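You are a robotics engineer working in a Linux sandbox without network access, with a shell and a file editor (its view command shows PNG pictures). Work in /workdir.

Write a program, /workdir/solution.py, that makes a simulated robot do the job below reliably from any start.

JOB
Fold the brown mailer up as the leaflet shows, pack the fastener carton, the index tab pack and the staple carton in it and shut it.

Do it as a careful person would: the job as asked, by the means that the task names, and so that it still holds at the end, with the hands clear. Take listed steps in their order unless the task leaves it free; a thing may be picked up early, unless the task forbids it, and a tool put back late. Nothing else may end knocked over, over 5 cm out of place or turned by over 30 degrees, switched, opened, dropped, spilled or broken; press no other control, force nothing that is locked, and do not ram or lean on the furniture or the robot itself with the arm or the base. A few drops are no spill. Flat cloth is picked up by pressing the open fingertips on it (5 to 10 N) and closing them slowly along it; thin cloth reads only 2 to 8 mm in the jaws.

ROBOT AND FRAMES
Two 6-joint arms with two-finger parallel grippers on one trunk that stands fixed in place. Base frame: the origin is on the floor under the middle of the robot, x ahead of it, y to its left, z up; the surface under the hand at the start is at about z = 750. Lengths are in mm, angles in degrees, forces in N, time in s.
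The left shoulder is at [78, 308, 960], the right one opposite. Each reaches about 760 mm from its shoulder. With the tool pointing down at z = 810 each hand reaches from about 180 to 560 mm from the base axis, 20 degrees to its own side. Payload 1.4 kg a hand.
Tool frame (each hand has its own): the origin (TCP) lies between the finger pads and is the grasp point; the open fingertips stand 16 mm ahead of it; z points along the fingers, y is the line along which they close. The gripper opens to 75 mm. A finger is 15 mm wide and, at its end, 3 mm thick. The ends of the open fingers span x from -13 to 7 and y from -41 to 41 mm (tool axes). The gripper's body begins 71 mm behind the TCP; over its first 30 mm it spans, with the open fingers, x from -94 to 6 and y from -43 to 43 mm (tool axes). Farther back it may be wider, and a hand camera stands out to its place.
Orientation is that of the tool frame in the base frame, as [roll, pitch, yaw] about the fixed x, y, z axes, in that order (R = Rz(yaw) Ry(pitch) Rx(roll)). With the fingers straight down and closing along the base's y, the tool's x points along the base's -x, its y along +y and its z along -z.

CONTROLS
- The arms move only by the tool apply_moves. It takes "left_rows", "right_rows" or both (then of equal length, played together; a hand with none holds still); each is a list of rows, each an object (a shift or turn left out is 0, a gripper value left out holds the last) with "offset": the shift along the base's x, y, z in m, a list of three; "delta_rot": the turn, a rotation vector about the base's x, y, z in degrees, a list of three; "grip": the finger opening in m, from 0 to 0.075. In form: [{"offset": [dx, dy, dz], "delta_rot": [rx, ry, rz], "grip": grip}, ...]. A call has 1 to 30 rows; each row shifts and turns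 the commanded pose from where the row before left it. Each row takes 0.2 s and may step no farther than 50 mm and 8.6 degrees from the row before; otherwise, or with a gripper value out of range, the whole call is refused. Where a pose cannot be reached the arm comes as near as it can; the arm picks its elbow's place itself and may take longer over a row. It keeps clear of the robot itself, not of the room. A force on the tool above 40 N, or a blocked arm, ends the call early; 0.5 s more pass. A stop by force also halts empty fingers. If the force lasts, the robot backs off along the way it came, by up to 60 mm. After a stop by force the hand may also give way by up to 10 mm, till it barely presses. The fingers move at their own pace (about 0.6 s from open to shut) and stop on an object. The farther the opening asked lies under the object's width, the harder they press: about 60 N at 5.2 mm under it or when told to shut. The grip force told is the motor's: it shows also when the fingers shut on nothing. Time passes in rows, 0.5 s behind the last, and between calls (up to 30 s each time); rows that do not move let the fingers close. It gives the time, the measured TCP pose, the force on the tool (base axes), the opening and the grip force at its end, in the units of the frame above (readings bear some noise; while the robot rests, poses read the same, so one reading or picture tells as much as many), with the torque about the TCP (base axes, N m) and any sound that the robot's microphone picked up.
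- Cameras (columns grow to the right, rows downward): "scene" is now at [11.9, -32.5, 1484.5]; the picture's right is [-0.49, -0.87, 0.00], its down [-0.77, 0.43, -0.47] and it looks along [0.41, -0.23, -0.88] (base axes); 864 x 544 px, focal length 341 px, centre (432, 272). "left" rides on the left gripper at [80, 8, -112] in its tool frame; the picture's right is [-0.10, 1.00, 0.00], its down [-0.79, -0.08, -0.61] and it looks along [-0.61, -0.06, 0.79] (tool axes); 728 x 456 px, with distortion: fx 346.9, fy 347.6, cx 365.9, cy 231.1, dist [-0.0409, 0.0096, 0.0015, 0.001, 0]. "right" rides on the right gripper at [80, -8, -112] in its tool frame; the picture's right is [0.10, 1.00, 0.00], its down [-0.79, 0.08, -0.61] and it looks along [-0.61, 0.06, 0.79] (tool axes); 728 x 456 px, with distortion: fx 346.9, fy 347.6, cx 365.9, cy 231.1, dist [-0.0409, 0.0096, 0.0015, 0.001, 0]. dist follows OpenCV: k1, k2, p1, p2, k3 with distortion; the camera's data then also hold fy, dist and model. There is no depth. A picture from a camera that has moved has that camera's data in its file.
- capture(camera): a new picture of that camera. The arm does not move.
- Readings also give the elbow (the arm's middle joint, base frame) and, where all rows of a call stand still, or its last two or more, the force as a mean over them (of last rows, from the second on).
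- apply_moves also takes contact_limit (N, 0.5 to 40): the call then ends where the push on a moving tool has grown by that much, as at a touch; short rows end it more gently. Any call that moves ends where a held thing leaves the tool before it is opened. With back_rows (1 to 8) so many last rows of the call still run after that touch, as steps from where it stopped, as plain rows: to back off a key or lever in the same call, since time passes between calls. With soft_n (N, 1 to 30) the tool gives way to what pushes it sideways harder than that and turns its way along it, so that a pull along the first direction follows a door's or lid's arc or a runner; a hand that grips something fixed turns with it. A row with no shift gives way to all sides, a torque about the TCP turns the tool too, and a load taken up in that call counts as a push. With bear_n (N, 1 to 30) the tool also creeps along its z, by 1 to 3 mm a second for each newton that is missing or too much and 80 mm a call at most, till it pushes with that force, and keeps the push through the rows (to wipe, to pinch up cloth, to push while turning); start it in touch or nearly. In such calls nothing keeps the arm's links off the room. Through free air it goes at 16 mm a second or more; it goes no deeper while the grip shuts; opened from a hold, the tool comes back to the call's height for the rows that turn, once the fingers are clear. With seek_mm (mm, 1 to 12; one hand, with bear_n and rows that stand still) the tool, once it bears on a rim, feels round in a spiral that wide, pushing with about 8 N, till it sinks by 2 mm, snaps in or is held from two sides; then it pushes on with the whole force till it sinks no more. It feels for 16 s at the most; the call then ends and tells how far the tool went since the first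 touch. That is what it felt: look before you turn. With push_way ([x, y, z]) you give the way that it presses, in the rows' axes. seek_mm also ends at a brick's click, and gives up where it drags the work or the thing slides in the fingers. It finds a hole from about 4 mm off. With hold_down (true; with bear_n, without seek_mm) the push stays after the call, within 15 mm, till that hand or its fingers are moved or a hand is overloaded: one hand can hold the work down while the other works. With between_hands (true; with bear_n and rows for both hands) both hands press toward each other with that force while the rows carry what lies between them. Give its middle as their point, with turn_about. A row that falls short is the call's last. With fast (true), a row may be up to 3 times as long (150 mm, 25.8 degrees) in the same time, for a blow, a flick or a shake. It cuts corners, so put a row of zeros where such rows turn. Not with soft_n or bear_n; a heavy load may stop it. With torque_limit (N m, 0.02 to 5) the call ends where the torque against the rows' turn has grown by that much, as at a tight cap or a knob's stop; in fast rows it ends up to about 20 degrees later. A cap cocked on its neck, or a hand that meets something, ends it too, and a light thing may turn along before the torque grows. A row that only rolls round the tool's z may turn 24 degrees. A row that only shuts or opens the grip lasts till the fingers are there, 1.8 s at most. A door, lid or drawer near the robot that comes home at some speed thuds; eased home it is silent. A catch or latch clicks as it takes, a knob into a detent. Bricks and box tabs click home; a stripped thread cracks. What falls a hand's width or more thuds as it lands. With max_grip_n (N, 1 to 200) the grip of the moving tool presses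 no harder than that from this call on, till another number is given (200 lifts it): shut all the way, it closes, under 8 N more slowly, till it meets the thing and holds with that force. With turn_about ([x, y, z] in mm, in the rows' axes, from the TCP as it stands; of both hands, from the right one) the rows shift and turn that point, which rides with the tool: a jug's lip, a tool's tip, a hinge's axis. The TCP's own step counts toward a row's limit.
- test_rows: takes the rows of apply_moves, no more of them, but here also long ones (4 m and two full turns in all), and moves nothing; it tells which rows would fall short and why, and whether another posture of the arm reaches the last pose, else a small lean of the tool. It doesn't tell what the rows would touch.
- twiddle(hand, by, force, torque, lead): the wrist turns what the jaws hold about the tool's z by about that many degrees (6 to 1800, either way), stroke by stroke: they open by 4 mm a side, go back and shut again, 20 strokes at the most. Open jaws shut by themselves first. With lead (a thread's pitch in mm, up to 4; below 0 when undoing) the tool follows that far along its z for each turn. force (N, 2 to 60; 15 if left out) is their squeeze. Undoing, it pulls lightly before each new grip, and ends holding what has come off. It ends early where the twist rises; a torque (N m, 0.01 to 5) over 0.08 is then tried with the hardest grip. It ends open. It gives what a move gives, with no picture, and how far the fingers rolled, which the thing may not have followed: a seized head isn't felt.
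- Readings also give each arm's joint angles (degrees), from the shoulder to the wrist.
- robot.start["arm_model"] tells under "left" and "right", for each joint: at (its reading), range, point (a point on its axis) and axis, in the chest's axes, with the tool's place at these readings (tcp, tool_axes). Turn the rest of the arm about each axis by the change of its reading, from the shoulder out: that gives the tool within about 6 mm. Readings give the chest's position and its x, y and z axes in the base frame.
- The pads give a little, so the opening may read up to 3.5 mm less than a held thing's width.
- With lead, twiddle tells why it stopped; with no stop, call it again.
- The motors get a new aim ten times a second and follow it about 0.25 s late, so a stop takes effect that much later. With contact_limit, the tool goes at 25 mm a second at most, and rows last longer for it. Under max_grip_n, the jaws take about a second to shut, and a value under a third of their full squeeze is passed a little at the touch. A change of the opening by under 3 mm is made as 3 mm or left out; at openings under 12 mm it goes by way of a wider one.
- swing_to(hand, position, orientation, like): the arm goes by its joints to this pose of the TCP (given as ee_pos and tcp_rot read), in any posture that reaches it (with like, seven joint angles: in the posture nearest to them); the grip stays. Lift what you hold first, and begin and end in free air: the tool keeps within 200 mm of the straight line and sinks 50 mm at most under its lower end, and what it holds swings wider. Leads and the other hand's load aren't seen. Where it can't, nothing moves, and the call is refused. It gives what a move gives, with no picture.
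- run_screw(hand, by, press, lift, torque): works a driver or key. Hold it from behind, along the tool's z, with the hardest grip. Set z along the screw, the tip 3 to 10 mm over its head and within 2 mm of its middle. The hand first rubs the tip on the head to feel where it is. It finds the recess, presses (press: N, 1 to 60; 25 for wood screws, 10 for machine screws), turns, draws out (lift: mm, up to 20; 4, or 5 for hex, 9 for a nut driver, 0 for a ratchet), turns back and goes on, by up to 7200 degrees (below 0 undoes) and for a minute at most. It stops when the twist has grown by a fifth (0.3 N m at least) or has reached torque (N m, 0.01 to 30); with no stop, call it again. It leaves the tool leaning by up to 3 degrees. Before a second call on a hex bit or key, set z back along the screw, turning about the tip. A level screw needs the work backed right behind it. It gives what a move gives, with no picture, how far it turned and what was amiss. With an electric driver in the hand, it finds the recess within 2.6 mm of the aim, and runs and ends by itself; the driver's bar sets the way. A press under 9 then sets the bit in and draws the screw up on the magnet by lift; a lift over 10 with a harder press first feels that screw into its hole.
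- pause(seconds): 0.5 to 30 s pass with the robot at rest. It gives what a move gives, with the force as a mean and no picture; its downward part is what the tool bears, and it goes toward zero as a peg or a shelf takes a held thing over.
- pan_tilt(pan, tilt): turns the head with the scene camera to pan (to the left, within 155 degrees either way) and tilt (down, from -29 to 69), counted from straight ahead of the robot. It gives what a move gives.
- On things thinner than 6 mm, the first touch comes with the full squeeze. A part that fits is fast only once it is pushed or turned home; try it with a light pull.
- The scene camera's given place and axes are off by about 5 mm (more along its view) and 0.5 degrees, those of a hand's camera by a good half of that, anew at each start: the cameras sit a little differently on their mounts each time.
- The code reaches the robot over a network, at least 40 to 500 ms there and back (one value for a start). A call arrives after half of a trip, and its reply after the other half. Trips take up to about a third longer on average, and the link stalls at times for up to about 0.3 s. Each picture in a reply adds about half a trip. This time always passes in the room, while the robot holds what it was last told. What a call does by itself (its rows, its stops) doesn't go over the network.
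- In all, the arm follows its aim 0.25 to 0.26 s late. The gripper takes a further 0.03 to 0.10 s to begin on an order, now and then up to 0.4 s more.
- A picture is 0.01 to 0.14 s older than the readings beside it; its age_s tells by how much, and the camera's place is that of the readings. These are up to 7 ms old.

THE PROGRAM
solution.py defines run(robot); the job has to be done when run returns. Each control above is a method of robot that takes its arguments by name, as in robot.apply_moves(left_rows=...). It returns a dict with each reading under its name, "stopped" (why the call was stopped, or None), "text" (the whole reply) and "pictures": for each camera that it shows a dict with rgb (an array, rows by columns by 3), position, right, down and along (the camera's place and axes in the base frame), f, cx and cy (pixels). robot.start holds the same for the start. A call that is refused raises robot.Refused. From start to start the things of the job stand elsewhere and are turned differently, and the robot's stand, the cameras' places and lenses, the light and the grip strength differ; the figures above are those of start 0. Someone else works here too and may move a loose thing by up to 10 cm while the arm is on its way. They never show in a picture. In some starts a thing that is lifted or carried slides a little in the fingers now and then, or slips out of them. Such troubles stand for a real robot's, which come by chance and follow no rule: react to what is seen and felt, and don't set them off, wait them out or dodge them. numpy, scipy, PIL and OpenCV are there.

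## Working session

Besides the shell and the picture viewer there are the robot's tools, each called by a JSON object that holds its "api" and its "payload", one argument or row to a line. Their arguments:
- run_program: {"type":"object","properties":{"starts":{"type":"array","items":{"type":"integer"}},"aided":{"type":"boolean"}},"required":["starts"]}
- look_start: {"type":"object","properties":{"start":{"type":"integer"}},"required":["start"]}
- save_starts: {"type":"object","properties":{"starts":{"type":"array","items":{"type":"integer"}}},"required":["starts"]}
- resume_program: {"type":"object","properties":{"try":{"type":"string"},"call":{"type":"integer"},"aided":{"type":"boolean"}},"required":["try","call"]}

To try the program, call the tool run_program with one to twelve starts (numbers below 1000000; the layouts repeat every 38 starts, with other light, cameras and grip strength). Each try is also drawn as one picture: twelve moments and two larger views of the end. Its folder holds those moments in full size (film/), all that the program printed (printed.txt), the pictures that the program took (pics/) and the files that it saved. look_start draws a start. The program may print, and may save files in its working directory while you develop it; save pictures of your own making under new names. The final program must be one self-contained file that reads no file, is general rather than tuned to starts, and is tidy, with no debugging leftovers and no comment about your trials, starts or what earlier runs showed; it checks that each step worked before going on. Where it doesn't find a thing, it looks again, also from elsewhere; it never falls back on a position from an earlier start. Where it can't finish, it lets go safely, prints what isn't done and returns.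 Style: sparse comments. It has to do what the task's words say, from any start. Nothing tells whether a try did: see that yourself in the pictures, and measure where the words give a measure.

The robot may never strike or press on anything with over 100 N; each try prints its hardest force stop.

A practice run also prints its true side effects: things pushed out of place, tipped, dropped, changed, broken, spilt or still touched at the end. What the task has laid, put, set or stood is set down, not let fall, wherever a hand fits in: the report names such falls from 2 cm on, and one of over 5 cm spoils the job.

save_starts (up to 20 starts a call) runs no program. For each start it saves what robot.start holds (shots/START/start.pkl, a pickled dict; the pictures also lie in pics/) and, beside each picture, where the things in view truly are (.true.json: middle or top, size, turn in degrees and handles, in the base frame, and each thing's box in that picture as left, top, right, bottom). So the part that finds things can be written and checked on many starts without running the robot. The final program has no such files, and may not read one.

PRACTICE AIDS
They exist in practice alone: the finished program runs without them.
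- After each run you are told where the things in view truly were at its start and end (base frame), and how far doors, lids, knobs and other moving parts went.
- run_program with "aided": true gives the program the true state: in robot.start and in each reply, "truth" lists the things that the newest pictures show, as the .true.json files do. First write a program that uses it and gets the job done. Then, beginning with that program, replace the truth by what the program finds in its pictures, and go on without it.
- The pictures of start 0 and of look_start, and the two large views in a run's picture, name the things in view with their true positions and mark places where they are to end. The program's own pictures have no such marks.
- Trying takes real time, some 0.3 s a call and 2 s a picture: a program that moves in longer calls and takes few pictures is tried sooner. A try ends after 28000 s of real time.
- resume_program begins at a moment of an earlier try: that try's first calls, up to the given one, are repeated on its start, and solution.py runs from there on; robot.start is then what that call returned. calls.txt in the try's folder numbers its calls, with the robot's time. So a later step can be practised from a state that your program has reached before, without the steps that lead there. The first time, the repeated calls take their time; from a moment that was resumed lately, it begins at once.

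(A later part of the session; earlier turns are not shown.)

```bash
cd /workdir; cat src/d_rig.py src/b_box.py src/dbg.py
```

```text
from c_cam import *


# ---------------------------------------------------------------- moving the arms

class To:
    """A place on a hand's way: the tool's pose, the opening, the push (N) and the speed (mm a second)."""

    def __init__(self, T, grip=None, push=(0, 0, 0), speed=120):
        self.T, self.grip, self.push, self.speed = T, grip, vec(*push), speed


def route(A, stops, about):
    rows = []
    for B in stops:
        grip = A.grip if B.grip is None else B.grip
        pace = B.speed / 5
        far = np.linalg.norm(apply(B.T, about) - apply(A.T, about))
        n = int(np.ceil(max(1, far / pace, gap(A.T, B.T)[1] / min(7, pace / 1.5), abs(grip - A.grip) / max(pace, 12),
                            np.linalg.norm(B.push - A.push) / max(pace / 2, 2.5))))
        rows += [To(blend(A.T, B.T, t, about), A.grip + (grip - A.grip) * t, A.push + (B.push - A.push) * t)
                 for t in np.arange(1, n + 1) / n]
        A = rows[-1]
    return rows


class Rig:
    def __init__(self, robot):
        self.robot = robot
        self.arms = {h: Arm(h, robot.start) for h in HANDS}
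        self.clicks = 0
        self.squeeze = 200
        self.sightings = []
        self.tips = []
        self.scene_error = np.eye(4)
        self.misfit = np.inf

    def call(self, name, **args):
        try:
            return getattr(self.robot, name)(**args)
        except self.robot.Refused as refusal:
            for arm in self.arms.values():
                arm.stay()
            raise Trouble(f'{name} was refused: {refusal}') from None

    def here(self, hand):
        arm = self.arms[hand]
        return To(arm.goal, arm.grip, arm.push)

    def play(self, paths):
        """Plays rows of (true pose, grip) with each joint led by its friction."""
        n = max(map(len, paths.values()))
        plans = {}
        for h, path in paths.items():
            arm = self.arms[h]
            aim, way, plan = arm.aim, arm.way, []
            for row in path + path[-1:] * (n - len(path)):
                q = arm.joints_for(row.T)
                if slack(q) < -1:
                    raise Trouble(f'the {h} arm cannot reach {row.T[:3, 3].round()} (joints {q.round()})')
                way = np.clip(way + (q - aim) / .12, -1, 1)
                aim = q
                plan.append((aim, way, row.grip, row.push))
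            plans[h] = plan
        self.send(plans)

    def send(self, plans):
        """Plays steps of (joints, way, grip, push); where a thing merely slips from the jaws, it goes on."""
        rows, steps = {h: [] for h in plans}, []
        for k, step in enumerate(zip(*plans.values())):
            targets = {}
            for h, (aim, way, _, push) in zip(plans, step):
                arm = self.arms[h]
                q = aim + arm.lead(aim, way) + give(h, aim + arm.offset, push, arm.point)
                q = np.clip(q, LIMITS[:, 0] + (1, 1, -4, .5, .5, .5), LIMITS[:, 1] - .5)
                targets[h] = forward(h, q)
            parts = int(max(np.ceil(max(np.divide(gap(self.arms[h].command, T), (49, 8.4)))) for h, T in targets.items()))
            parts = max(parts, 1)
            steps += [k] * parts
            for h, (aim, way, grip, push) in zip(plans, step):
                arm = self.arms[h]
                row = {'offset': ((targets[h][:3, 3] - arm.command[:3, 3]) / parts / 1000).tolist(),
                       'delta_rot': (to_rotvec(targets[h][:3, :3] @ arm.command[:3, :3].T) / parts).tolist(),
                       'grip': float(np.clip(grip, 0, 75)) / 1000}
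                rows[h] += [row] * parts
                arm.command, arm.aim, arm.way, arm.grip, arm.push = targets[h], aim, way, grip, push
        reached = True
        for a in range(0, len(steps), 30):
            reply = self.call('apply_moves', **{h + '_rows': r[a:a + 30] for h, r in rows.items()}, max_grip_n=self.squeeze)
            self.take(reply)
            why = reply['stopped']
            slipped = why and re.search(r'row (\d+).*left the tool', why)
            if slipped:
                k = steps[a + int(slipped[1]) - 1]
                for arm in self.arms.values():
                    arm.command = arm.reading
                still = {h: [(arm.aim, arm.way, arm.grip, arm.push)] * (steps[-1] + 1) for h, arm in self.arms.items()}
                return self.send({h: plan[k:] for h, plan in {**still, **plans}.items()})
            if why:
                for arm in self.arms.values():
                    arm.stay()
                raise Trouble(why)
            for far, turned in re.findall(r'short by ([\d.]+) mm and ([\d.]+) deg', reply['text']):
                reached &= float(far) < 12 and float(turned) < 6
        if not reached:
            raise Trouble('a pose was out of reach')

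    def take(self, reply):
        for arm in self.arms.values():
            arm.read(reply)
        self.clicks += sum(line.count('click') for line in reply['text'].split('\n') if line.startswith('heard'))

    def move(self, hand, *stops):
        self.both({hand: stops})

    def both(self, stops):
        self.play({h: route(self.here(h), s, self.arms[h].point) for h, s in stops.items()})

    def swing(self, goals):
        """Takes hands through free air by their joints; goals holds a (pose, grip) for each."""
        paths = {}
        for h, (T, grip) in goals.items():
            arm = self.arms[h]
            q = arm.joints_for(T)
            n = int(np.ceil(max(np.abs(q - arm.aim).max() / 5, gap(arm.goal, T)[0] / 32, 1))) + 2
            ease = np.linspace(0, 1, n + 1)[1:]
            ease = .5 * ease + .25 * (1 - np.cos(np.pi * ease))
            paths[h] = [To(forward(h, arm.aim + (q - arm.aim) * t + arm.offset), arm.grip if grip is None else grip)
                        for t in ease]
            paths[h].append(paths[h][-1])
            arm.trim = np.zeros(6)
        self.play(paths)
        for h in goals:
            self.arms[h].learn()

    def settle(self, *hands, within=1.2, tries=3):
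        """Nudges joints that have stuck short of their aim or slid past it."""
        for _ in range(tries):
            plans = {}
            for h in hands:
                arm = self.arms[h]
                if gap(arm.pose, arm.goal)[0] < within:
                    continue
                miss = np.clip(arm.miss, -.7, .7)
                way = np.where(np.abs(miss) > .12, np.sign(miss), arm.way)
                arm.trim = np.clip(arm.trim + np.where(way == arm.way, .8, .4) * miss, -1.3, 1.3)
                plans[h] = [(arm.aim, way, arm.grip, arm.push)] * 2
            if not plans:
                return
            self.send(plans)

    def follow(self, hand, stop, way, added, within=np.inf):
        """Goes to a stop with some push added along a way, and gives the push that its lag calls for next."""
        arm = self.arms[hand]
        for _ in range(4):
            self.move(hand, To(stop.T, stop.grip, stop.push + added * way, stop.speed))
            lever = levers(hand, arm.q, arm.point)
            stiffness = way @ np.linalg.solve(lever.T @ (lever / STIFFNESS[:, None]) / 1000 + np.eye(3), way)
            short = arm.short @ way
            added = np.clip(added + .45 * stiffness * short, -2.5, 2.5)
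            if short < within:
                break
        return added

    def look(self, name):
        view = View(name, self.call('capture', camera=name)['pictures'][name])
        if name == 'scene':
            view.T = view.told @ self.scene_error
            return view
        arm = self.arms[name]
        view.q = inverse(name, view.told @ inv(camera_mount(name))) - arm.PLAY * arm.way
        view.T = forward(name, view.q + arm.offset) @ arm.mount
        view.hide(hand_solids(arm.opening), 12, arm.mount)
        return view

    def calibrate(self, guesses):
        """Fits the joints' offsets, the cameras' seats and each place of the blank to all sightings."""
        def unpack(x):
            offsets, seats = {}, {}
            for h, k in zip(HANDS, (0, 12)):
                mount = camera_mount(h)
                offsets[h] = x[k:k + 6]
                seats[h] = frame(mount[:3, 3] + x[k + 6:k + 9], from_rotvec(x[k + 9:k + 12]) @ mount[:3, :3])
            blanks = [flat(M[0, 3] + d[0], M[1, 3] + d[1], yaw_of(M) + d[2])
                      for M, d in zip(guesses, x[24:].reshape(-1, 3))]
            return blanks, offsets, seats

        spread = np.r_[np.tile([1.2, 1, 1, 3, 2.5, 2.5, 3, 3, 3, .4, .4, .4], 2), np.tile([7, 7, .6], len(guesses))]

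        def residuals(x):
            blanks, offsets, seats = unpack(x)
            r = [x / spread]
            for h, q, T, k in self.sightings:
                E = inv(forward(h, q + offsets[h])) @ blanks[k] @ T @ inv(seats[h])
                r += [E[:3, 3] / .8, to_rotvec(E[:3, :3]) / .25]
            for view, tip, uv in self.tips:
                r.append((view.project(tip, seats[view.name]) - uv) / .7)
            return np.concatenate(r)

        fit = least_squares(residuals, 0 * spread, loss='soft_l1', max_nfev=25)
        blanks, offsets, seats = unpack(fit.x)
        for h, arm in self.arms.items():
            arm.offset, arm.mount = offsets[h], seats[h]
        self.misfit = np.percentile(np.abs(fit.fun[len(spread):]), 80)
        return blanks[-1]

    def wait(self, seconds):
        self.take(self.call('pause', seconds=seconds))
from a_base import *


# ---------------------------------------------------------------- the mailer
# Its frame: u to the right, v to the back, the origin under the middle of its base.
# The base's own fold is how far it is tipped up about its back crease.

def arc(centre, r, a0, a1, n=5):
    return [(centre[0] + r * cosd(a), centre[1] + r * sind(a)) for a in np.linspace(a0, a1, n)]


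def mirrored(points):
    return [(-u, v) for u, v in points[::-1]]


SIDE = {1: 'right', -1: 'left'}
EAR = [(89.9, 60.5), (140, 61), (143.3, 64.5), (143.3, 109), (118, 123.7), (89.9, 124.3)]
WING = [(82, 128), (92, 130.5), (105, 136.5), (118, 147), (130, 160), (142, 177), (142, 209), (82, 231)]
FLAP = [(78, 237.8)] + arc((62, 283.9), 16, 0, 90)


class Panel:
    """A stiff piece of the blank; it folds up about a line that lies `far` along `out`."""

    def __init__(self, parent, out, far, outline):
        self.parent, self.outline = parent, np.array(outline, float)
        self.out = vec(*out, 0)
        self.pivot = self.out * far + vec(0, 0, CARD / 2)

    def fold(self, angle):
        R = rx(angle * self.out[1]) if self.out[1] else ry(-angle * self.out[0])
        return frame(self.pivot - R @ self.pivot, R)

    def sides(self):
        """Both ends and the outward normal of each side."""
        A, B = self.outline, np.roll(self.outline, -1, 0)
        N = (B - A)[:, ::-1] * (1, -1) / np.linalg.norm(B - A, axis=1, keepdims=True)
        return A, B, N


def panels():
    def box(u0, u1, v0, v1):
        return [(u0, v0), (u1, v0), (u1, v1), (u0, v1)]

    found = {'base': Panel(None, (0, -1), -57.5, box(-93.2, 93.2, -57.5, 57.5)),
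             'front': Panel('base', (0, -1), 57.5, box(-89.9, 89.9, -126.2, -57.5)),
             'back': Panel('base', (0, 1), 57.5, box(-89.9, 89.9, 57.5, 126.6)),
             'lid': Panel('back', (0, 1), 126.6, box(-82, 82, 126.6, 237.8)),
             'flap': Panel('lid', (0, 1), 237.8, FLAP + mirrored(FLAP))}
    for s, side in SIDE.items():
        for name, parent, far, outline in (
                ('front ear', 'front', 89.9, [(u, -v) for u, v in EAR[::-1]]),
                ('back ear', 'back', 89.9, EAR),
                ('wing', 'lid', 82, WING),
                ('outer', 'base', 93.2, box(93.2, 162.3, -59, 59)),
                ('top', side + ' outer', 162.3, box(162.3, 169.1, -54.5, 54.5)),
                ('inner', side + ' top', 169.1, [(169.1, -54.5), (234.5, -52.5), (234.5, 52.5), (169.1, 54.5)])):
            found[f'{side} {name}'] = Panel(parent, (s, 0), far, outline if s > 0 else mirrored(outline))
    return found


PANELS = panels()


def placed(folds, name):
    """The frame that takes a panel from its place in the flat blank to where the folds put it."""
    panel = PANELS[name]
    T = panel.fold(folds.get(name, 0))
    return T if panel.parent is None else placed(folds, panel.parent) @ T


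def astride(heading, flip=1):
    """Jaws on both faces of a flat panel, the fingers pointing along it."""
    z, y = vec(cosd(heading), sind(heading), 0), vec(0, 0, flip)
    return np.c_[np.cross(y, z), y, z]
import sys,pickle,os,time
from e_job import *
from PIL import Image
np.set_printoptions(precision=1,suppress=True,linewidth=200)
SHORT={'front wall':'F','back wall':'B','left front ear':'lfe','right front ear':'rfe','left back ear':'lbe','right back ear':'rbe','left outer wall':'lo','right outer wall':'ro','left wall top':'lt','right wall top':'rt','left inner wall':'li','right inner wall':'ri','lid':'L','left lid wing':'lw','right lid wing':'rw','tuck flap':'T'}
class DRig(Rig):
    n=0; now=0; watch=(); full=False; truth={}; quiet=False
    def call(self,name,**args):
        r=super().call(name,**args); self.n+=1; self.now=r.get('time_s',self.now)
        self.truth={t['name'].replace('brown mailer ',''):t for t in r.get('truth',[])}
        if name!='capture':
            odd=[l for l in r['text'].split('\n') if not l.startswith(('time_s','left_','right_','chest','head pan','left joints','right joints'))]
            if odd: print('   !!',self.n,*odd)
        return r
    def state(self):
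        t=self.truth; m=t.get('brown mailer')
        s=' '.join(f"{v}={t[k]['now']:.1f}" for k,v in SHORT.items() if k in t and (min(abs(t[k]['now']),abs(t[k]['now']-90))>1.5 or self.full or (k in self.watch)))
        return (f"M={m['centre'][0]:.0f},{m['centre'][1]:.0f},{m['centre'][2]:.0f} {m['yaw']:.0f} t{m['tilt']} " if m else '')+s
    def tell(self,tag,M=np.eye(4),hands=HANDS,cams=('scene',)):
        tr={}
        for c in cams:
            v=self.look(c); tr.update(self.truth); Image.fromarray(v.rgb).save(f'v_{self.n:03d}_{tag.replace(" ","_")}_{c}.jpg',quality=90)
        if cams: self.truth=tr
        s=''
        for h in hands:
            a=self.arms[h]; s+=f" {h[0]}: p={apply(inv(M),a.pose[:3,3])} e={M[:3,:3].T@(a.pose[:3,3]-a.goal[:3,3])} o={a.opening:.0f}"
        print(f'#{self.n} {self.now:.0f}s {tag}:',self.state(),s)
    def save(self,name,**extra):
        d={k:v for k,v in self.__dict__.items() if k!='robot'}
        pickle.dump((d,extra),open(f'ck_{name}.pkl','wb')); print(f'== checkpoint {name} at call {self.n}')
    def load(self,run,name):
        d,extra=pickle.load(open(f'/workdir/runs/{run}/ck_{name}.pkl','rb')); self.__dict__.update(d)
        for a in self.arms.values(): a.__dict__.setdefault('push',np.zeros(3)); a.__dict__.setdefault('point',vec(2,0,16))
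        return extra
def begin():
    sys.stdout=open('out.txt','w',buffering=1)
def tool(p,z,y,at=(0,0,0)):
    z=unit(z); y=unit(np.array(y,float)-z*(z@np.array(y,float))); R=np.c_[np.cross(y,z),y,z]
    return frame(np.array(p,float)-R@vec(*at),R)
def link_frames(hand,T):
    q=inverse(hand,T); R=rz(q[0]); p=SHOULDER+R@vec(20,0,0); F=[]
    for turn,link in ((q[1],(0,0,264)),(q[2]-90,(245,0,60)),(q[3],(74,0,0))):
        R=R@ry(turn); p=p+R@vec(*link); F.append(frame(p,R))
    F.append(frame(p,R@rz(90-q[4])))
    F=[MIRROR@f for f in F] if hand=='left' else F
    return np.array(F[:3]+[F[3]]+[T@MIRROR if hand=='left' else T])
_link,_sph=pickle.load(open('/workdir/dev/spheres.pkl','rb'))
def spheres(hand,T):
    f=link_frames(hand,T)[_link]; return np.einsum('kij,kj->ki',f[:,:3,:3],_sph[:,:3])+f[:,:3,3]
def clear(L,R):
    A,B=spheres('left',L),spheres('right',R)
    return (np.linalg.norm(A[:,None]-B[None],axis=-1)-_sph[:,3][:,None]-_sph[:,3][None]).min()
def room(hand,T):
    s=spheres(hand,T); r=_sph[:,3]; use=_link>=2
    box=np.hypot(np.maximum(s[:,0]-160,0),np.maximum(s[:,2]-885,0))-r
    cyl=np.hypot(s[:,0]-60,s[:,1]-(300 if hand=='left' else -300))-r-62
    return min(box[use].min(),cyl[use].min())

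class DJob(Job):
    forces=False; errors=False
    first=0
    def steps(self): return super().steps()[self.first:]
    def attempt(self,what,step,doubts):
        def wrapped():
            try: step()
            except Trouble as e:
                import traceback; print('TB',' < '.join(f'{f.name}:{f.lineno}' for f in traceback.extract_tb(e.__traceback__)[::-1])); raise
        ok=super().attempt(what,wrapped,doubts)
        if ok: self.mark(f's{[w for w,*_ in Job.steps(self)].index(what)+1}')
        return ok
    def note(self,tag,*cams,view=None):
        rig=self.rig; tr=dict(rig.truth)
        if view is not None:
            import copy; v=copy.copy(view); v.soft=v.log=v.like=None; v.hidden=v.hidden.astype(np.uint8)
            pickle.dump((v,rig.truth,self.M,dict(self.folds)),open(f'v_{rig.n:03d}_{tag.split()[0]}_scene.pkl','wb')); Image.fromarray(v.rgb).save(f'v_{rig.n:03d}_{tag.split()[0]}_scene.jpg',quality=90)
        for c in cams:
            v=rig.look(c); tr.update(rig.truth); Image.fromarray(v.rgb).save(f'v_{rig.n:03d}_{tag.split()[0]}_{c}.jpg',quality=90)
            v.soft=None; v.hidden=v.hidden.astype(np.uint8); pickle.dump((v,rig.truth,self.M,dict(self.folds)),open(f'v_{rig.n:03d}_{tag.split()[0]}_{c}.pkl','wb'))
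        rig.truth=tr
        s=''
        for h in HANDS:
            p=self.where(h)
            if np.hypot(*p[:2])<330 and p[2]<190: s+=f" {h[0].upper()}{p}"+(f"o{rig.arms[h].opening:.0f}")+(f" F{self.M[:3,:3].T@rig.arms[h].force}" if self.forces else '')+(f" e{p-apply(inv(self.M)@rig.arms[h].goal,rig.arms[h].point)} p{self.M[:3,:3].T@rig.arms[h].push}" if self.errors else '')
        print(f'#{rig.n} {rig.now:.0f}s {tag}:',rig.state(),s)
    def save(self,name):
        for v,_,_ in self.rig.tips: v.rgb=v.soft=v.hidden=None
        self.rig.save(name,**{k:v for k,v in self.__dict__.items() if k!='rig'})
    def load(self,run,name):
        self.__dict__.update(self.rig.load(run,name))
    def mark(self,name): self.save(name)
def start(robot,run=None,name=None):
    begin(); job=DJob(DRig(robot))
    if run: job.load(run,name); job.first=int(name[1:])
    return job

LONG={'front wall':'front','back wall':'back','lid':'lid','tuck flap':'flap'}
for _s in ('left','right'): LONG.update({f'{_s} front ear':f'{_s} front ear',f'{_s} back ear':f'{_s} back ear',f'{_s} outer wall':f'{_s} outer',f'{_s} wall top':f'{_s} top',f'{_s} inner wall':f'{_s} inner',f'{_s} lid wing':f'{_s} wing'})
def true_folds(t): return {v:t[k]['now'] for k,v in LONG.items() if k in t}
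def load_view(f):
    v,t,M,folds=pickle.load(open(f,'rb')); v.soft=cv2.GaussianBlur(v.rgb.astype(np.float32),(0,0),.7); v.hidden=v.hidden.astype(np.float32); return v,t,M,folds
def overlay(v,M,folds,z=3,pad=25):
    e=Edges(v,M,folds); e.find(2); lo=np.maximum(e.uv.min(0)-pad,0).astype(int); hi=(e.uv.max(0)+pad).astype(int)
    im=cv2.resize(v.rgb[lo[1]:hi[1],lo[0]:hi[0]],None,fx=z,fy=z,interpolation=cv2.INTER_CUBIC); r=np.abs(e.miss(frames_of(M,folds)))
    for p,f,d,c in zip(e.uv,e.found,r,e.clear): cv2.circle(im,tuple(((p-lo+.5)*z).astype(int)),1,((0,255,0) if c else (0,255,255)) if f and d<1 else (255,0,0),-1)
    return im
def sheet(ims,cols=3,file='/workdir/dev/v.png',w=None):
    w=w or 1400//cols; ims=[cv2.resize(i,(w,int(i.shape[0]*w/i.shape[1])),interpolation=cv2.INTER_AREA) for i in ims]; h=max(i.shape[0] for i in ims)
    W=np.zeros((h*((len(ims)+cols-1)//cols),w*cols,3),np.uint8)
    for k,i in enumerate(ims): W[k//cols*h:k//cols*h+i.shape[0],k%cols*w:(k%cols+1)*w]=i
    Image.fromarray(W).save(file)
```

```bash
cd /workdir; grep -n "checkpoint" runs/066_start85/out.txt runs/066_start89/out.txt; grep -n "" runs/066_start85/out.txt | sed -n '1,3p' | cut -c1-250
```

```text
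runs/066_start85/out.txt:6:== checkpoint s1 at call 74
runs/066_start85/out.txt:13:== checkpoint s2 at call 97
runs/066_start85/out.txt:30:== checkpoint s3 at call 127
runs/066_start85/out.txt:46:== checkpoint s4 at call 158
runs/066_start85/out.txt:62:== checkpoint s5 at call 188
runs/066_start85/out.txt:78:== checkpoint s6 at call 215
runs/066_start89/out.txt:6:== checkpoint s1 at call 72
runs/066_start89/out.txt:16:== checkpoint s2 at call 142
runs/066_start89/out.txt:33:== checkpoint s3 at call 171
runs/066_start89/out.txt:49:== checkpoint s4 at call 202
runs/066_start89/out.txt:65:== checkpoint s5 at call 234
1:#23 60s survey 4 4 0.71 [ 476.2 -146.5] -88.8: M=469,-154,751 -89 t0  
2:#24 60s leaflet 852.0: M=469,-154,751 -89 t0  
3:#40 96s dragged [ 409.7 -225.6] -56.3: M=402,-233,752 -57 t0  
```

```bash
cd /workdir; dev/g 066 85 150 300
```

```text
#150 368s ear 82 1.7 6.9: M=374,-237,751 -86 t0 F=92.5 B=13.3 lfe=67.2 rfe=-29.3 lbe=97.4 L[-107.3 -24.6 36.9]o0 R[ 34.3 -56.7 41.9]o2
#151 369s ear 100 1.7 4.3: M=374,-237,751 -86 t0 F=92.4 B=13.3 rfe=-29.3 lbe=97.3 L[-93.8 -22.3 36.7]o0 R[ 34.2 -56.8 41.9]o2
#152 371s ear 119 0.8 -3.7: M=374,-237,751 -86 t0 F=92.4 B=13.3 lfe=126.8 rfe=-29.3 lbe=97.3 L[-76.2 -27.8 37.3]o0 R[ 34.2 -56.8 41.9]o2
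#154 381s flat left front ear: M=374,-237,751 -86 t0 F=92.5 B=13.3 lfe=162.7 rfe=-29.3 lbe=97.3 L[-51.2 -37.9 39.8]o0 R[ 34.2 -56.7 41.9]o2
#158 391s located [ 382.7 -232.2] -85.3 back=13.0 front=91.8 left front ear=80.2 0.70: M=374,-237,751 -86 t0 F=92.5 B=13.3 lfe=109.9 rfe=-29.3 lbe=97.3 R[ 34.2 -56.8 41.9]o2
#162 400s located [ 382.9 -231.9] -85.5 base=12.9 back=13.0 front=89.5 0.85: M=376,-237,764 -86 t13 B=13.2 lfe=96.8 rfe=-29.3 
#166 412s pinched front: M=378,-237,764 -86 t13 B=13.2 lfe=96.8 rfe=-29.3 lbe=97.3 L[-49.7 -44.5 71.7]o2
#170 418s located [ 386.5 -230.3] -92.6 back=13.1 front=88.5 0.63: M=377,-235,752 -93 t0 B=13.8 lfe=96.8 rfe=-29.3 lbe=97.3 L[-51.3 -62.1 43.6]o2
#173 425s ear -45 -0.5 -8.6: M=377,-235,752 -93 t0 B=13.8 lfe=96.8 rfe=-23.0 lbe=97.3 L[-50.1 -60. 43.5]o2 R[119.5 -83.2 39. ]o0
#174 426s ear -27 -0.8 -6.7: M=377,-235,752 -93 t0 B=13.8 lfe=96.8 rfe=-13.5 lbe=97.3 L[-50.1 -60. 43.5]o2 R[126.9 -75.8 38.6]o0
#175 427s ear -9 -0.9 -2.3: M=377,-235,752 -93 t0 B=13.8 lfe=96.8 rfe=-2.9 lbe=97.3 L[-50.1 -60. 43.5]o2 R[130.8 -67.7 38.1]o0
#176 429s ear 10 -0.8 -0.4: M=377,-235,752 -93 t0 B=13.8 lfe=96.8 rfe=9.8 lbe=97.3 L[-50.1 -60. 43.5]o2 R[131.3 -56.7 38.2]o0
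#177 430s ear 28 -0.5 3.2: M=377,-235,752 -93 t0 B=13.8 lfe=96.8 rfe=22.3 lbe=97.3 L[-50.1 -60. 43.5]o2 R[129. -47.6 38.4]o0
#178 431s ear 46 -0.3 1.3: M=378,-235,752 -93 t0 B=13.8 lfe=96.8 rfe=45.9 lbe=97.3 L[-50.1 -60. 43.5]o2 R[121. -36.1 39.3]o0
#179 433s ear 64 -0.3 0.2: M=378,-235,752 -93 t0 B=13.8 lfe=96.8 rfe=68.9 lbe=97.3 L[-50.1 -60. 43.5]o2 R[111.3 -27.1 39.6]o0
#180 434s ear 82 -0.3 -0.1: M=378,-235,752 -93 t0 B=13.8 lfe=96.8 lbe=97.3 L[-50.1 -59.9 43.5]o2 R[100. -22.7 38.4]o0
#181 435s ear 100 -0.4 -0.7: M=378,-235,752 -93 t0 B=13.8 lfe=96.8 rfe=107.1 lbe=97.3 L[-50.2 -59.9 43.5]o2 R[ 87.4 -20.2 39.9]o0
#182 436s ear 119 -0.5 -1.6: M=378,-235,752 -93 t0 B=13.8 lfe=96.8 rfe=125.6 lbe=97.3 L[-50.2 -59.9 43.5]o2 R[ 74.2 -22. 41.3]o0
#184 447s flat right front ear: M=377,-235,752 -93 t0 B=13.8 lfe=96.8 rfe=165.6 lbe=97.3 L[-50.3 -59.9 43.5]o2 R[ 57.2 -39.2 39.3]o0
#188 454s located [ 386.3 -229.7] -92.9 back=13.2 front=87.9 right front ear=99.2 0.66: M=377,-235,752 -93 t0 B=13.8 lfe=96.8 rfe=98.5 lbe=97.3 L[-50.2 -59.8 43.6]o2
#189 454s located [ 386.3 -229.7] -92.9 back=13.2 front=87.8 0.66: M=377,-235,752 -93 t0 B=13.8 lfe=96.8 rfe=98.5 lbe=97.3 L[-49.3 -59.7 43.6]o2
#195 467s wedged 2.5: M=377,-235,752 -93 t0 lfe=96.8 rfe=98.5 lbe=97.3 L[-49.3 -59.6 43.7]o2 R[143.1 101.7 1.3]o0
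#197 475s lifted: M=377,-235,751 -93 t0 B=14.4 lfe=96.8 rfe=98.5 rbe=59.4 L[-49.3 -59.5 43.7]o2 R[117.6 89.7 47.3]o0
#200 480s beside: M=377,-235,752 -93 t0 lfe=96.8 rfe=98.5 lbe=97.3 rbe=31.5 L[-49.3 -59.4 43.7]o2 R[153.7 91. 5.5]o0
#201 481s ear 10 -0.1 -1.2: M=377,-235,751 -93 t0 B=14.2 lfe=96.8 rfe=98.5 rbe=37.3 L[-49.4 -59.4 43.7]o2 R[126. 89.1 12. ]o0
#202 482s ear 24 -0.1 0.0: M=377,-235,752 -93 t0 B=14.2 lfe=96.8 rfe=98.5 rbe=44.8 L[-49.4 -59.3 43.7]o2 R[120.9 87.9 17.7]o0
#203 483s ear 38 -0.4 -4.1: M=377,-235,752 -93 t0 B=14.1 lfe=96.8 rfe=98.5 rbe=55.6 L[-49.4 -59.3 43.7]o2 R[114.3 83.5 26.6]o0
#204 484s ear 52 -0.4 0.1: M=377,-235,752 -93 t0 B=14.1 lfe=96.8 rfe=98.5 rbe=59.3 L[-49.4 -59.3 43.7]o2 R[111.8 82.7 28.4]o0
#205 486s ear 66 -0.5 -1.0: M=377,-235,752 -93 t0 B=14.1 lfe=96.8 rfe=98.5 rbe=68.0 L[-49.4 -59.3 43.7]o2 R[104.8 81.9 32.3]o0
#206 486s ear 80 -0.2 3.7: M=377,-235,752 -93 t1 F=91.6 B=14.2 lfe=96.8 rfe=98.5 rbe=70.6 L[-49.4 -59.3 43.7]o2 R[103.1 81.4 34.7]o0
#207 488s ear 93 0.0 3.1: M=377,-235,752 -93 t0 B=14.2 lfe=96.8 rfe=98.5 rbe=86.3 L[-49.4 -59.3 43.7]o2 R[95.7 80.9 35.3]o0
#208 489s ear 107 0.1 0.6: M=378,-235,752 -93 t0 B=14.1 lfe=96.8 rfe=98.5 rbe=104.7 L[-49.4 -59.3 43.7]o2 R[86.2 82.2 36.4]o0
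#209 490s ear 121 0.1 -0.0: M=378,-235,752 -93 t0 B=14.1 lfe=96.8 rfe=98.5 rbe=119.5 L[-49.4 -59.3 43.7]o2 R[78.4 82.9 35.2]o0
#211 500s flat right back ear: M=378,-235,751 -93 t0 B=13.0 lfe=96.8 rfe=98.5 rbe=165.4 L[-49.4 -59.3 43.7]o2 R[58. 87.6 18.9]o0
#215 508s located [ 386.7 -229.3] -92.9 back=12.3 front=88.2 right back ear=98.4 0.67: M=378,-235,752 -93 t0 B=13.0 lfe=96.8 rfe=98.5 lbe=97.3 rbe=98.6 L[-49.4 -59.1 43.9]o2
#216 508s located [ 386.7 -229.3] -92.9 back=12.3 front=88.1 0.68: M=378,-235,752 -93 t0 B=13.0 lfe=96.8 rfe=98.5 lbe=97.3 rbe=98.6 L[-49.1 -59.5 43.9]o2
#217 508s located [ 386.7 -229.3] -92.9 back=12.3 right back ear=98.6 0.68: M=378,-235,752 -93 t0 B=13.0 lfe=96.8 rfe=98.5 lbe=97.3 rbe=98.6 L[-49.1 -59.5 43.9]o2
#221 519s pinched right back ear: M=377,-234,751 -93 t0 B=12.7 lfe=96.7 rfe=98.5 rbe=98.6 L[-49.3 -59.6 43.8]o2 R[88.5 80.7 28.1]o2
#228 541s located [ 385.6 -229.6] -93.5 back=30.7 right back ear=98.4 0.60: M=376,-235,752 -94 t0 B=31.3 lfe=96.7 rfe=98.5 lbe=97.3 rbe=98.3 L[-49.2 -59.8 43.8]o2
#233 552s pinched right back ear: M=376,-235,752 -94 t0 B=31.2 lfe=96.7 rfe=98.5 lbe=97.3 rbe=97.5 L[-49. -59.2 43.8]o2 R[87.4 74.6 41.6]o2
 !! 236 stops so far: 1, the hardest at 40 N stopped in row 3 (right hand): the force on the tool passed its limit at 40 N (the readings are from after the stop)
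#237 566s trouble: M=376,-235,752 -94 t0 B=75.9 lfe=96.7 rfe=98.5 lbe=97.3 rbe=99.0 L[-47. -59.8 46.7]o2 R[86.7 44.9 42.7]o2
 !! 238 stops so far: 1, the hardest at 40 N
 !! 239 stops so far: 1, the hardest at 40 N
 !! 240 stops so far: 1, the hardest at 40 N
 !! 241 stops so far: 1, the hardest at 40 N
 !! 242 stops so far: 1, the hardest at 40 N
 !! 243 stops so far: 1, the hardest at 40 N
 !! 244 stops so far: 1, the hardest at 40 N
 !! 245 stops so far: 1, the hardest at 40 N
#246 587s located [ 384.6 -228.8] -93.5 base=1.3 back=57.3 0.71: M=377,-235,751 -94 t0 B=35.6 lfe=96.7 rfe=98.5 lbe=97.3 rbe=98.5 
#247 587s located [ 384.4 -229.6] -93.6 base=1.8 back=38.4 front=87.1 0.88: M=377,-235,751 -94 t0 B=35.6 lfe=96.7 rfe=98.5 lbe=97.3 rbe=98.5 
 !! 248 stops so far: 1, the hardest at 40 N
 !! 249 stops so far: 1, the hardest at 40 N
 !! 250 stops so far: 1, the hardest at 40 N
 !! 251 stops so far: 1, the hardest at 40 N
 !! 252 stops so far: 1, the hardest at 40 N
 !! 253 stops so far: 1, the hardest at 40 N
#253 602s pinched front: M=378,-235,752 -94 t0 B=35.7 lfe=96.7 rfe=98.5 lbe=97.3 rbe=98.5 L[-47.9 -58.1 50. ]o3
 !! 254 stops so far: 1, the hardest at 40 N
 !! 255 stops so far: 1, the hardest at 40 N
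 !! 256 stops so far: 1, the hardest at 40 N
#257 608s located [ 388.8 -233.3] -93.1 back=35.6 front=85.2 0.63: M=380,-238,752 -93 t0 F=87.3 B=35.7 lfe=96.7 rfe=98.5 lbe=97.3 rbe=98.5 L[-49.1 -60.4 47.6]o3
#258 608s located [ 388.7 -233.3] -93.1 back=35.6 right back ear=98.2 0.63: M=380,-238,752 -93 t0 F=87.3 B=35.7 lfe=96.7 rfe=98.5 lbe=97.3 rbe=98.5 L[-50.2 -61.3 47.6]o3
 !! 259 stops so far: 1, the hardest at 40 N
 !! 260 stops so far: 1, the hardest at 40 N
 !! 261 stops so far: 1, the hardest at 40 N
 !! 262 stops so far: 1, the hardest at 40 N
 !! 263 stops so far: 1, the hardest at 40 N
 !! 264 stops so far: 1, the hardest at 40 N
#264 622s pinched right back ear: M=380,-238,751 -93 t0 F=87.3 B=34.5 lfe=96.7 rfe=98.5 lbe=97.3 rbe=98.3 L[-50.3 -61.2 47.6]o3 R[88. 68.7 43.4]o2
 !! 265 stops so far: 1, the hardest at 40 N
#265 624s front 87.5: M=380,-239,752 -93 t0 F=87.7 B=58.8 lfe=96.7 rfe=98.5 lbe=97.3 rbe=88.3 L[-50.3 -61.2 47.6]o3 R[91.5 51.7 44.4]o2
 !! 266 stops so far: 1, the hardest at 40 N
#266 626s front 88.0: M=380,-239,752 -93 t0 F=87.8 B=59.3 lfe=96.7 rfe=98.5 lbe=97.3 rbe=87.8 L[-49.5 -61.9 47.7]o3 R[91.8 51.8 43.6]o2
 !! 267 stops so far: 1, the hardest at 40 N
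 !! 268 stops so far: 1, the hardest at 40 N
 !! 269 stops so far: 1, the hardest at 40 N
 !! 270 stops so far: 1, the hardest at 40 N
 !! 271 stops so far: 1, the hardest at 40 N
 !! 272 stops so far: 1, the hardest at 40 N
#273 641s located [ 406.8 -232.3] -94.8 back=92.8 front=86.2 left outer=0.5 0.59: M=398,-237,752 -95 t0 F=88.1 B=92.4 lfe=96.7 rfe=98.5 lbe=97.3 rbe=86.2 R[91.3 24.5 32.2]o2
#273 641s back 93.0: M=398,-237,752 -95 t0 F=88.1 B=92.4 lfe=96.7 rfe=98.5 lbe=97.3 rbe=86.2 R[91.4 29.3 32.2]o2
 !! 274 stops so far: 1, the hardest at 40 N
#275 643s located [ 407.3 -232.4] -94.9 back=88.7 front=85.7 left outer=0.1 0.64: M=398,-237,752 -95 t0 F=88.1 B=88.0 lfe=96.7 rfe=98.5 lbe=97.3 rbe=86.3 R[91.8 33.1 35.1]o2
#275 643s back 88.5: M=398,-237,752 -95 t0 F=88.1 B=88.0 lfe=96.7 rfe=98.5 lbe=97.3 rbe=86.3 R[91.5 32.8 35.1]o2
 !! 276 stops so far: 1, the hardest at 40 N
 !! 277 stops so far: 1, the hardest at 40 N
 !! 278 stops so far: 1, the hardest at 40 N
 !! 279 stops so far: 1, the hardest at 40 N
#279 652s tilted: M=399,-238,759 -96 t5 F=88.1 B=88.0 rfe=98.5 rbe=86.1 ro=4.6 L[-255.2 -2.2 13. ]o0 R[95.5 33.4 35.1]o2
 !! 280 stops so far: 1, the hardest at 40 N
 !! 281 stops so far: 1, the hardest at 40 N
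#281 657s wedged: M=401,-237,752 -96 t0 F=88.1 B=88.1 rfe=98.4 rbe=86.1 lo=5.8 lt=2.9 li=2.5 L[-233.2 -1.4 1.4]o0 R[91.5 32.8 35. ]o2
 !! 282 stops so far: 1, the hardest at 40 N
#283 658s located [ 409.5 -232.2] -95.4 back=88.9 front=85.8 left outer=7.4 0.60: M=401,-237,751 -96 t0 F=88.1 B=88.0 rfe=98.4 rbe=86.1 lo=5.8 lt=2.9 li=2.5 L[-233.2 -1.1 1.2]o0 R[91.6 32.8 35.1]o2
#283 658s back 88.5: M=401,-237,751 -96 t0 F=88.1 B=88.0 rfe=98.4 rbe=86.1 lo=5.8 lt=2.9 li=2.5 L[-230.5 -3.7 1.2]o0 R[94.1 32.7 35.1]o2
 !! 284 stops so far: 1, the hardest at 40 N
 !! 285 stops so far: 1, the hardest at 40 N
#286 667s upright: M=401,-237,751 -96 t0 B=87.9 lfe=96.7 rfe=98.4 rbe=85.9 lt=6.5 li=5.8 L[-89.1 0.4 117.4]o0 R[94.1 32.5 35. ]o2
 !! 287 stops so far: 1, the hardest at 40 N
 !! 288 stops so far: 1, the hardest at 40 N
#289 671s rolling -0.4 -3.6: M=397,-240,751 -94 t0 lfe=96.7 rfe=98.4 lbe=97.3 rbe=88.3 lo=79.3 lt=88.0 li=11.6 L[-85.2 -1. 64.1]o62 R[94.4 32.2 35.1]o2
 !! 290 stops so far: 1, the hardest at 40 N
#291 673s rolling 0.1 1.9: M=396,-240,751 -94 t0 lfe=101.5 rfe=98.4 lbe=101.7 rbe=88.3 lo=77.8 li=13.7 L[-87.5 -1.7 61.4]o56 R[94.5 32.2 35. ]o2
 !! 292 stops so far: 1, the hardest at 40 N
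#293 675s rolling 0.6 11.3: M=397,-239,754 -94 t2 lfe=96.9 rfe=98.4 lbe=118.9 rbe=88.0 lo=85.4 lt=81.1 li=26.4 L[-78.7 2.9 61.2]o47 R[94.4 32.1 35. ]o2
 !! 294 stops so far: 1, the hardest at 40 N
#294 678s deep: M=398,-239,755 -95 t3 lfe=102.1 rfe=98.4 lbe=122.8 rbe=87.7 lt=45.0 li=72.4 L[-75.2 5.7 58.5]o39 R[95. 32. 34.9]o2
 !! 295 stops so far: 1, the hardest at 40 N
 !! 296 stops so far: 1, the hardest at 40 N
#297 682s squeezed: M=399,-241,752 -96 t0 rfe=98.4 rbe=87.2 lt=69.9 li=110.1 L[-88. 6.8 37.3]o9 R[96.2 32.4 35.6]o2
 !! 298 stops so far: 1, the hardest at 40 N
 !! 299 stops so far: 1, the hardest at 40 N
 !! 300 stops so far: 1, the hardest at 40 N
#300 689s pressed 3 0: M=398,-240,751 -96 t0 B=86.5 rfe=98.3 rbe=87.1 lt=72.1 li=101.2 L[-87.6 -42.1 78.9]o16 R[96. 31.7 35.3]o2
```

```bash
cd /workdir; dev/g 066 89 70 400 | grep -v " ear [-0-9]" 
```

```text
#72 174s survey 4 4 1.54 [ 400.9 -221.3] -52.6: M=409,-219,752 -52 t0 
#95 243s survey 4 4 1.17 [ 389.9 -231.4] -54.1: M=409,-219,752 -52 t0 
#96 243s leaflet 897.0: M=409,-219,752 -52 t0 
#118 320s survey 4 4 1.49 [ 401.4 -219.9] -52.6: M=409,-219,752 -52 t0 
#120 329s pinned left: M=409,-219,752 -52 t0 L[-28. 82.8 -7. ]o0
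#127 341s loaded -2.6: M=409,-219,752 -52 t0 L[-27.9 78.5 -6.9]o0 R[ 50.3 -128.8 -1.3]o41
#129 347s peeled 214 11: M=418,-214,783 -51 t33 F=9.0 B=32.8 lo=3.4 ro=2.9 L[-27.6 79.5 -6.7]o0 R[ 54.8 -91. 113.3]o40
#134 362s pinned: M=411,-221,754 -51 t2 F=14.0 B=8.3 L[-42.7 33.4 -9. ]o0 R[ 52.6 -117.7 0.7]o40
#136 376s flat front: M=413,-220,751 -49 t0 F=148.5 B=8.5 lfe=-33.1 rfe=-33.1 L[-41.5 34.4 -8.4]o0 R[ 49.8 -20.2 20.7]o40
#142 392s located [ 406.5 -220.9] -50.5 base=8.2 back=8.1 left front ear=-15.8 right front ear=-14.6 front=86.4 0.92: M=414,-220,761 -49 t9 F=87.5 lfe=-15.4 rfe=-15.4 
#144 400s pinned right: M=413,-221,751 -49 t0 F=87.5 B=9.0 rfe=-15.4 R[42.6 21.2 -7.4]o0
#145 400s located [ 405.7 -220.8] -50.5 back=9.0 front=86.1 0.81: M=413,-221,751 -49 t0 F=87.5 B=9.0 rfe=-15.4 R[42.6 21.2 -7.4]o0
#151 412s wedged 2.5: M=413,-221,751 -50 t0 F=87.5 B=9.0 rfe=-15.4 L[-147.1 101.8 -1.3]o0 R[43.4 21.8 -7.6]o0
#153 419s lifted: M=413,-221,751 -50 t0 F=87.5 B=10.8 rfe=-15.4 lbe=71.3 L[-112. 95.6 51.8]o0 R[43.4 21.8 -7.6]o0
#156 424s beside: M=413,-221,751 -50 t0 F=87.5 B=10.8 rfe=-15.4 lbe=38.8 L[-152.7 91.7 6.6]o0 R[43.4 21.9 -7.6]o0
#167 442s flat left back ear: M=413,-221,751 -50 t0 F=87.5 B=9.2 rfe=-15.4 lbe=161.7 L[-55.3 88.7 18.7]o0 R[43.4 21.9 -7.6]o0
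#171 451s located [ 405.8 -220.7] -50.6 back=8.9 front=86.0 left back ear=94.9 0.82: M=413,-221,751 -50 t0 F=87.5 B=8.9 rfe=-15.4 lbe=96.3 R[43.4 21.9 -7.5]o0
#174 458s located [ 406.6 -220.9] -50.6 base=8.5 back=8.5 front=86.2 0.90: M=414,-220,761 -50 t9 F=87.5 lfe=-15.4 rfe=-15.4 
#180 469s pinched front: M=418,-216,761 -50 t9 F=85.8 B=9.2 lfe=-15.4 rfe=-15.4 lbe=96.2 R[ 31.5 -53. 62.3]o2
#184 474s located [ 399.6 -226.1] -84.3 back=7.6 front=82.2 0.74: M=407,-226,752 -83 t0 F=83.0 B=8.8 lfe=-15.4 rfe=-15.4 lbe=96.0 R[ 33.8 -54.1 47.2]o2
#198 503s flat left front ear: M=410,-228,751 -85 t0 F=83.1 B=8.8 lfe=157.9 rfe=-15.4 lbe=96.0 L[-54.4 -44. 41.6]o0 R[ 37.9 -67. 47.2]o2
#202 512s located [ 402.6 -227.9] -86.1 back=7.7 front=81.8 left front ear=94.7 0.72: M=410,-228,751 -85 t0 F=83.0 B=8.8 lfe=93.8 rfe=-15.4 lbe=96.0 R[ 37.9 -66.8 47.1]o2
#206 520s located [ 397.3 -229.3] -86.9 base=6.9 back=6.6 front=78.9 0.88: M=404,-229,759 -86 t8 F=80.2 B=8.8 lfe=93.8 rfe=-15.4 
#212 534s pinched front: M=402,-229,759 -86 t8 F=78.7 B=8.8 lfe=93.8 rfe=-15.4 lbe=96.0 L[-52.7 -61.3 59. ]o2
#216 539s located [ 385.1 -238.2] -93.2 back=8.2 front=78.2 0.55: M=392,-236,753 -93 t1 F=78.8 B=9.2 lfe=93.8 rfe=-15.4 lbe=96.0 L[-50.9 -71.3 40.4]o2
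#230 566s flat right front ear: M=392,-234,752 -93 t0 F=78.8 B=9.3 lfe=93.8 rfe=160.2 lbe=96.0 L[-58.2 -69.8 40.2]o2 R[ 52.4 -48.3 41.3]o0
#234 572s located [ 385.2 -234.8] -93.9 back=8.1 front=77.7 right front ear=99.3 0.59: M=392,-233,752 -93 t0 F=78.8 B=9.3 lfe=93.8 rfe=95.1 lbe=96.0 L[-57.6 -69.2 40. ]o2
#235 572s located [ 385.2 -234.8] -93.9 back=8.1 front=78.2 0.58: M=392,-233,752 -93 t0 F=78.8 B=9.3 lfe=93.8 rfe=95.1 lbe=96.0 L[-55.3 -68.9 40. ]o2
#241 584s wedged 2.5: M=393,-231,752 -92 t0 F=78.6 B=9.3 lfe=93.8 rfe=95.1 lbe=96.0 L[-56.6 -69. 39.8]o2 R[146.6 103.5 1.6]o0
#243 591s lifted: M=394,-230,751 -92 t0 F=78.6 B=9.2 lfe=93.8 rfe=95.1 L[-57.2 -68.8 39.8]o2 R[111. 90.5 47.6]o0
#246 595s beside: M=394,-230,751 -92 t0 F=78.7 B=9.2 lfe=93.8 rfe=95.1 lbe=96.0 L[-57.1 -68.7 39.7]o2 R[150.9 93.3 7.2]o0
#257 614s flat right back ear: M=394,-230,751 -92 t0 F=78.8 B=9.2 lfe=93.8 rfe=95.1 lbe=96.0 L[-57.2 -68.7 39.7]o2 R[53.1 89.7 18.8]o0
#261 621s located [ 386.5 -229.9] -93.1 back=8.1 front=78.4 right back ear=6.5 0.58: M=393,-230,751 -92 t0 F=78.9 B=9.2 lfe=93.8 rfe=95.1 lbe=96.0 L[-57.1 -68.8 39.7]o2
#262 621s trouble: M=393,-230,751 -92 t0 F=78.9 B=9.2 lfe=93.8 rfe=95.1 lbe=96.0 L[-53.5 -69.1 39.7]o2
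#267 633s located [ 384.4 -229. ] -93.1 right back ear=6.4 0.82: M=392,-229,760 -92 t8 F=78.7 B=9.0 lfe=93.8 rfe=95.1 
#268 633s located [ 385.2 -229.4] -93.1 base=7.5 back=7.2 front=76.8 0.85: M=392,-229,760 -92 t8 F=78.7 B=9.0 lfe=93.8 rfe=95.1 
#274 647s pinched front: M=392,-229,759 -92 t7 F=77.6 B=9.0 lfe=93.8 rfe=95.1 lbe=96.0 L[-51.8 -61.8 57.7]o2
#278 652s located [ 383. -233.5] -93.5 back=8.2 front=76.9 0.58: M=390,-233,752 -92 t0 F=77.1 B=9.3 lfe=93.8 rfe=95.1 lbe=96.0 L[-52.4 -73. 39.7]o2
#283 661s wedged 2.5: M=391,-233,752 -92 t0 F=76.8 B=4.4 lfe=93.7 rfe=95.1 L[-53.6 -68.4 39.6]o2 R[130.3 101.9 0.9]o0
#285 669s lifted: M=391,-233,752 -92 t0 F=76.8 B=7.5 lfe=93.7 rfe=95.1 L[-53.5 -68.3 39.6]o2 R[103.2 92.7 49.4]o0
#288 673s beside: M=391,-233,752 -92 t0 F=76.8 B=7.6 lfe=93.7 rfe=95.1 L[-53.5 -68.3 39.6]o2 R[146.7 92.9 7.5]o0
#299 692s flat right back ear: M=391,-233,752 -92 t0 F=76.8 B=7.3 lfe=93.7 rfe=95.1 lbe=95.9 L[-53.5 -68.2 39.6]o2 R[51.7 89.3 15.2]o0
#303 699s located [ 383.8 -233.4] -93.2 back=6.9 front=76.7 right back ear=29.8 0.55: M=391,-233,752 -92 t0 F=76.7 B=7.3 lfe=93.7 rfe=95.1 lbe=95.9 L[-53.5 -68.2 39.6]o2
#304 699s trouble: M=391,-233,752 -92 t0 F=76.7 B=7.3 lfe=93.7 rfe=95.1 lbe=95.9 L[-53.5 -68.6 39.6]o2
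#309 711s located [ 378.6 -229.9] -94.4 right back ear=2.5 0.84: M=386,-230,759 -93 t8 F=76.6 B=8.0 lfe=93.7 rfe=95.1 
#310 711s located [ 378.9 -230. ] -94.3 base=7.0 back=6.7 front=75.2 0.85: M=386,-230,759 -93 t8 F=76.6 B=8.0 lfe=93.7 rfe=95.1 
#316 724s pinched front: M=384,-230,759 -93 t7 F=75.6 B=8.0 lfe=93.7 rfe=95.1 lbe=95.9 L[-50.7 -64.5 58.4]o2
#320 730s located [ 379.3 -233.6] -93.4 back=8.1 front=76.3 0.56: M=387,-233,752 -93 t0 F=76.4 B=8.4 lfe=93.7 rfe=95.1 lbe=95.9 L[-50.7 -78.3 40.7]o2
#327 741s wedged 2.5: M=390,-230,752 -91 t0 F=76.3 B=8.0 lfe=93.7 rfe=95.1 lbe=95.9 L[-52.8 -68.8 40.6]o2 R[144.5 105. -0.6]o0
#329 749s lifted: M=390,-229,752 -90 t0 F=76.5 B=9.4 lfe=93.7 rfe=95.1 L[-53. -68.4 40.6]o2 R[106.6 91.2 46.4]o0
#332 753s beside: M=390,-230,752 -90 t0 F=76.5 B=9.4 lfe=93.7 rfe=95.1 lbe=95.9 L[-52.9 -68.3 40.7]o2 R[148.9 90.5 8.6]o0
#343 772s flat right back ear: M=391,-230,752 -91 t0 F=76.7 B=9.4 lfe=93.7 rfe=95.0 lbe=95.9 L[-52.8 -68. 40.8]o2 R[49.7 87.7 18.1]o0
#347 779s located [ 383.5 -229.8] -91.6 back=9.0 front=76.6 right back ear=29.1 0.56: M=391,-230,752 -91 t0 F=76.7 B=9.4 lfe=93.7 rfe=95.0 lbe=95.9 L[-52.9 -68.1 40.8]o2
#348 779s trouble: M=391,-230,752 -91 t0 F=76.7 B=9.4 lfe=93.7 rfe=95.0 lbe=95.9 L[-50.8 -70.4 40.8]o2
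#353 791s located [ 376. -225.9] -92.9 right back ear=4.6 0.82: M=384,-226,761 -92 t9 F=76.6 B=9.3 lfe=93.7 rfe=95.0 
#354 791s located [ 376.9 -226.1] -92.8 base=8.3 back=8.1 front=75.4 0.84: M=384,-226,761 -92 t9 F=76.6 B=9.3 lfe=93.7 rfe=95.0 
#360 804s pinched front: M=384,-227,761 -92 t9 F=74.9 B=9.3 lfe=93.7 rfe=95.0 lbe=95.9 L[-48.7 -61.3 62.8]o2
#364 809s located [ 378.4 -231.2] -93.5 back=9.0 front=76.6 0.57: M=386,-231,751 -93 t0 F=76.8 B=9.4 lfe=93.7 rfe=95.0 lbe=95.9 L[-51. -79.1 40.8]o2
#371 821s wedged 2.5: M=386,-230,752 -92 t0 F=76.7 B=3.8 lfe=93.7 rfe=95.0 L[-50.2 -69.7 40.8]o2 R[133.4 102.2 0.7]o0
#373 829s lifted: M=386,-230,752 -92 t0 F=76.8 B=7.5 lfe=93.7 rfe=95.0 L[-50.1 -69.5 40.8]o2 R[105.2 89.8 49. ]o0
#376 833s beside: M=386,-230,752 -92 t0 F=76.8 B=7.5 lfe=93.7 rfe=95.0 lbe=95.9 L[-50. -69.5 40.8]o2 R[145.8 92.3 8.3]o0
#387 852s flat right back ear: M=387,-231,752 -92 t0 F=76.9 B=7.5 lfe=93.7 rfe=95.0 lbe=95.9 L[-50. -69.3 40.8]o2 R[51.4 84.7 17.1]o0
#391 859s located [ 379.6 -231. ] -93.4 back=7.3 front=77.1 right back ear=31.8 0.56: M=387,-231,752 -92 t0 F=77.0 B=7.5 lfe=93.7 rfe=95.0 lbe=95.9 L[-49.9 -69.5 41. ]o2
#392 859s trouble: M=387,-231,752 -92 t0 F=77.0 B=7.5 lfe=93.7 rfe=95.0 lbe=95.9 L[-49.6 -70. 41. ]o2
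```

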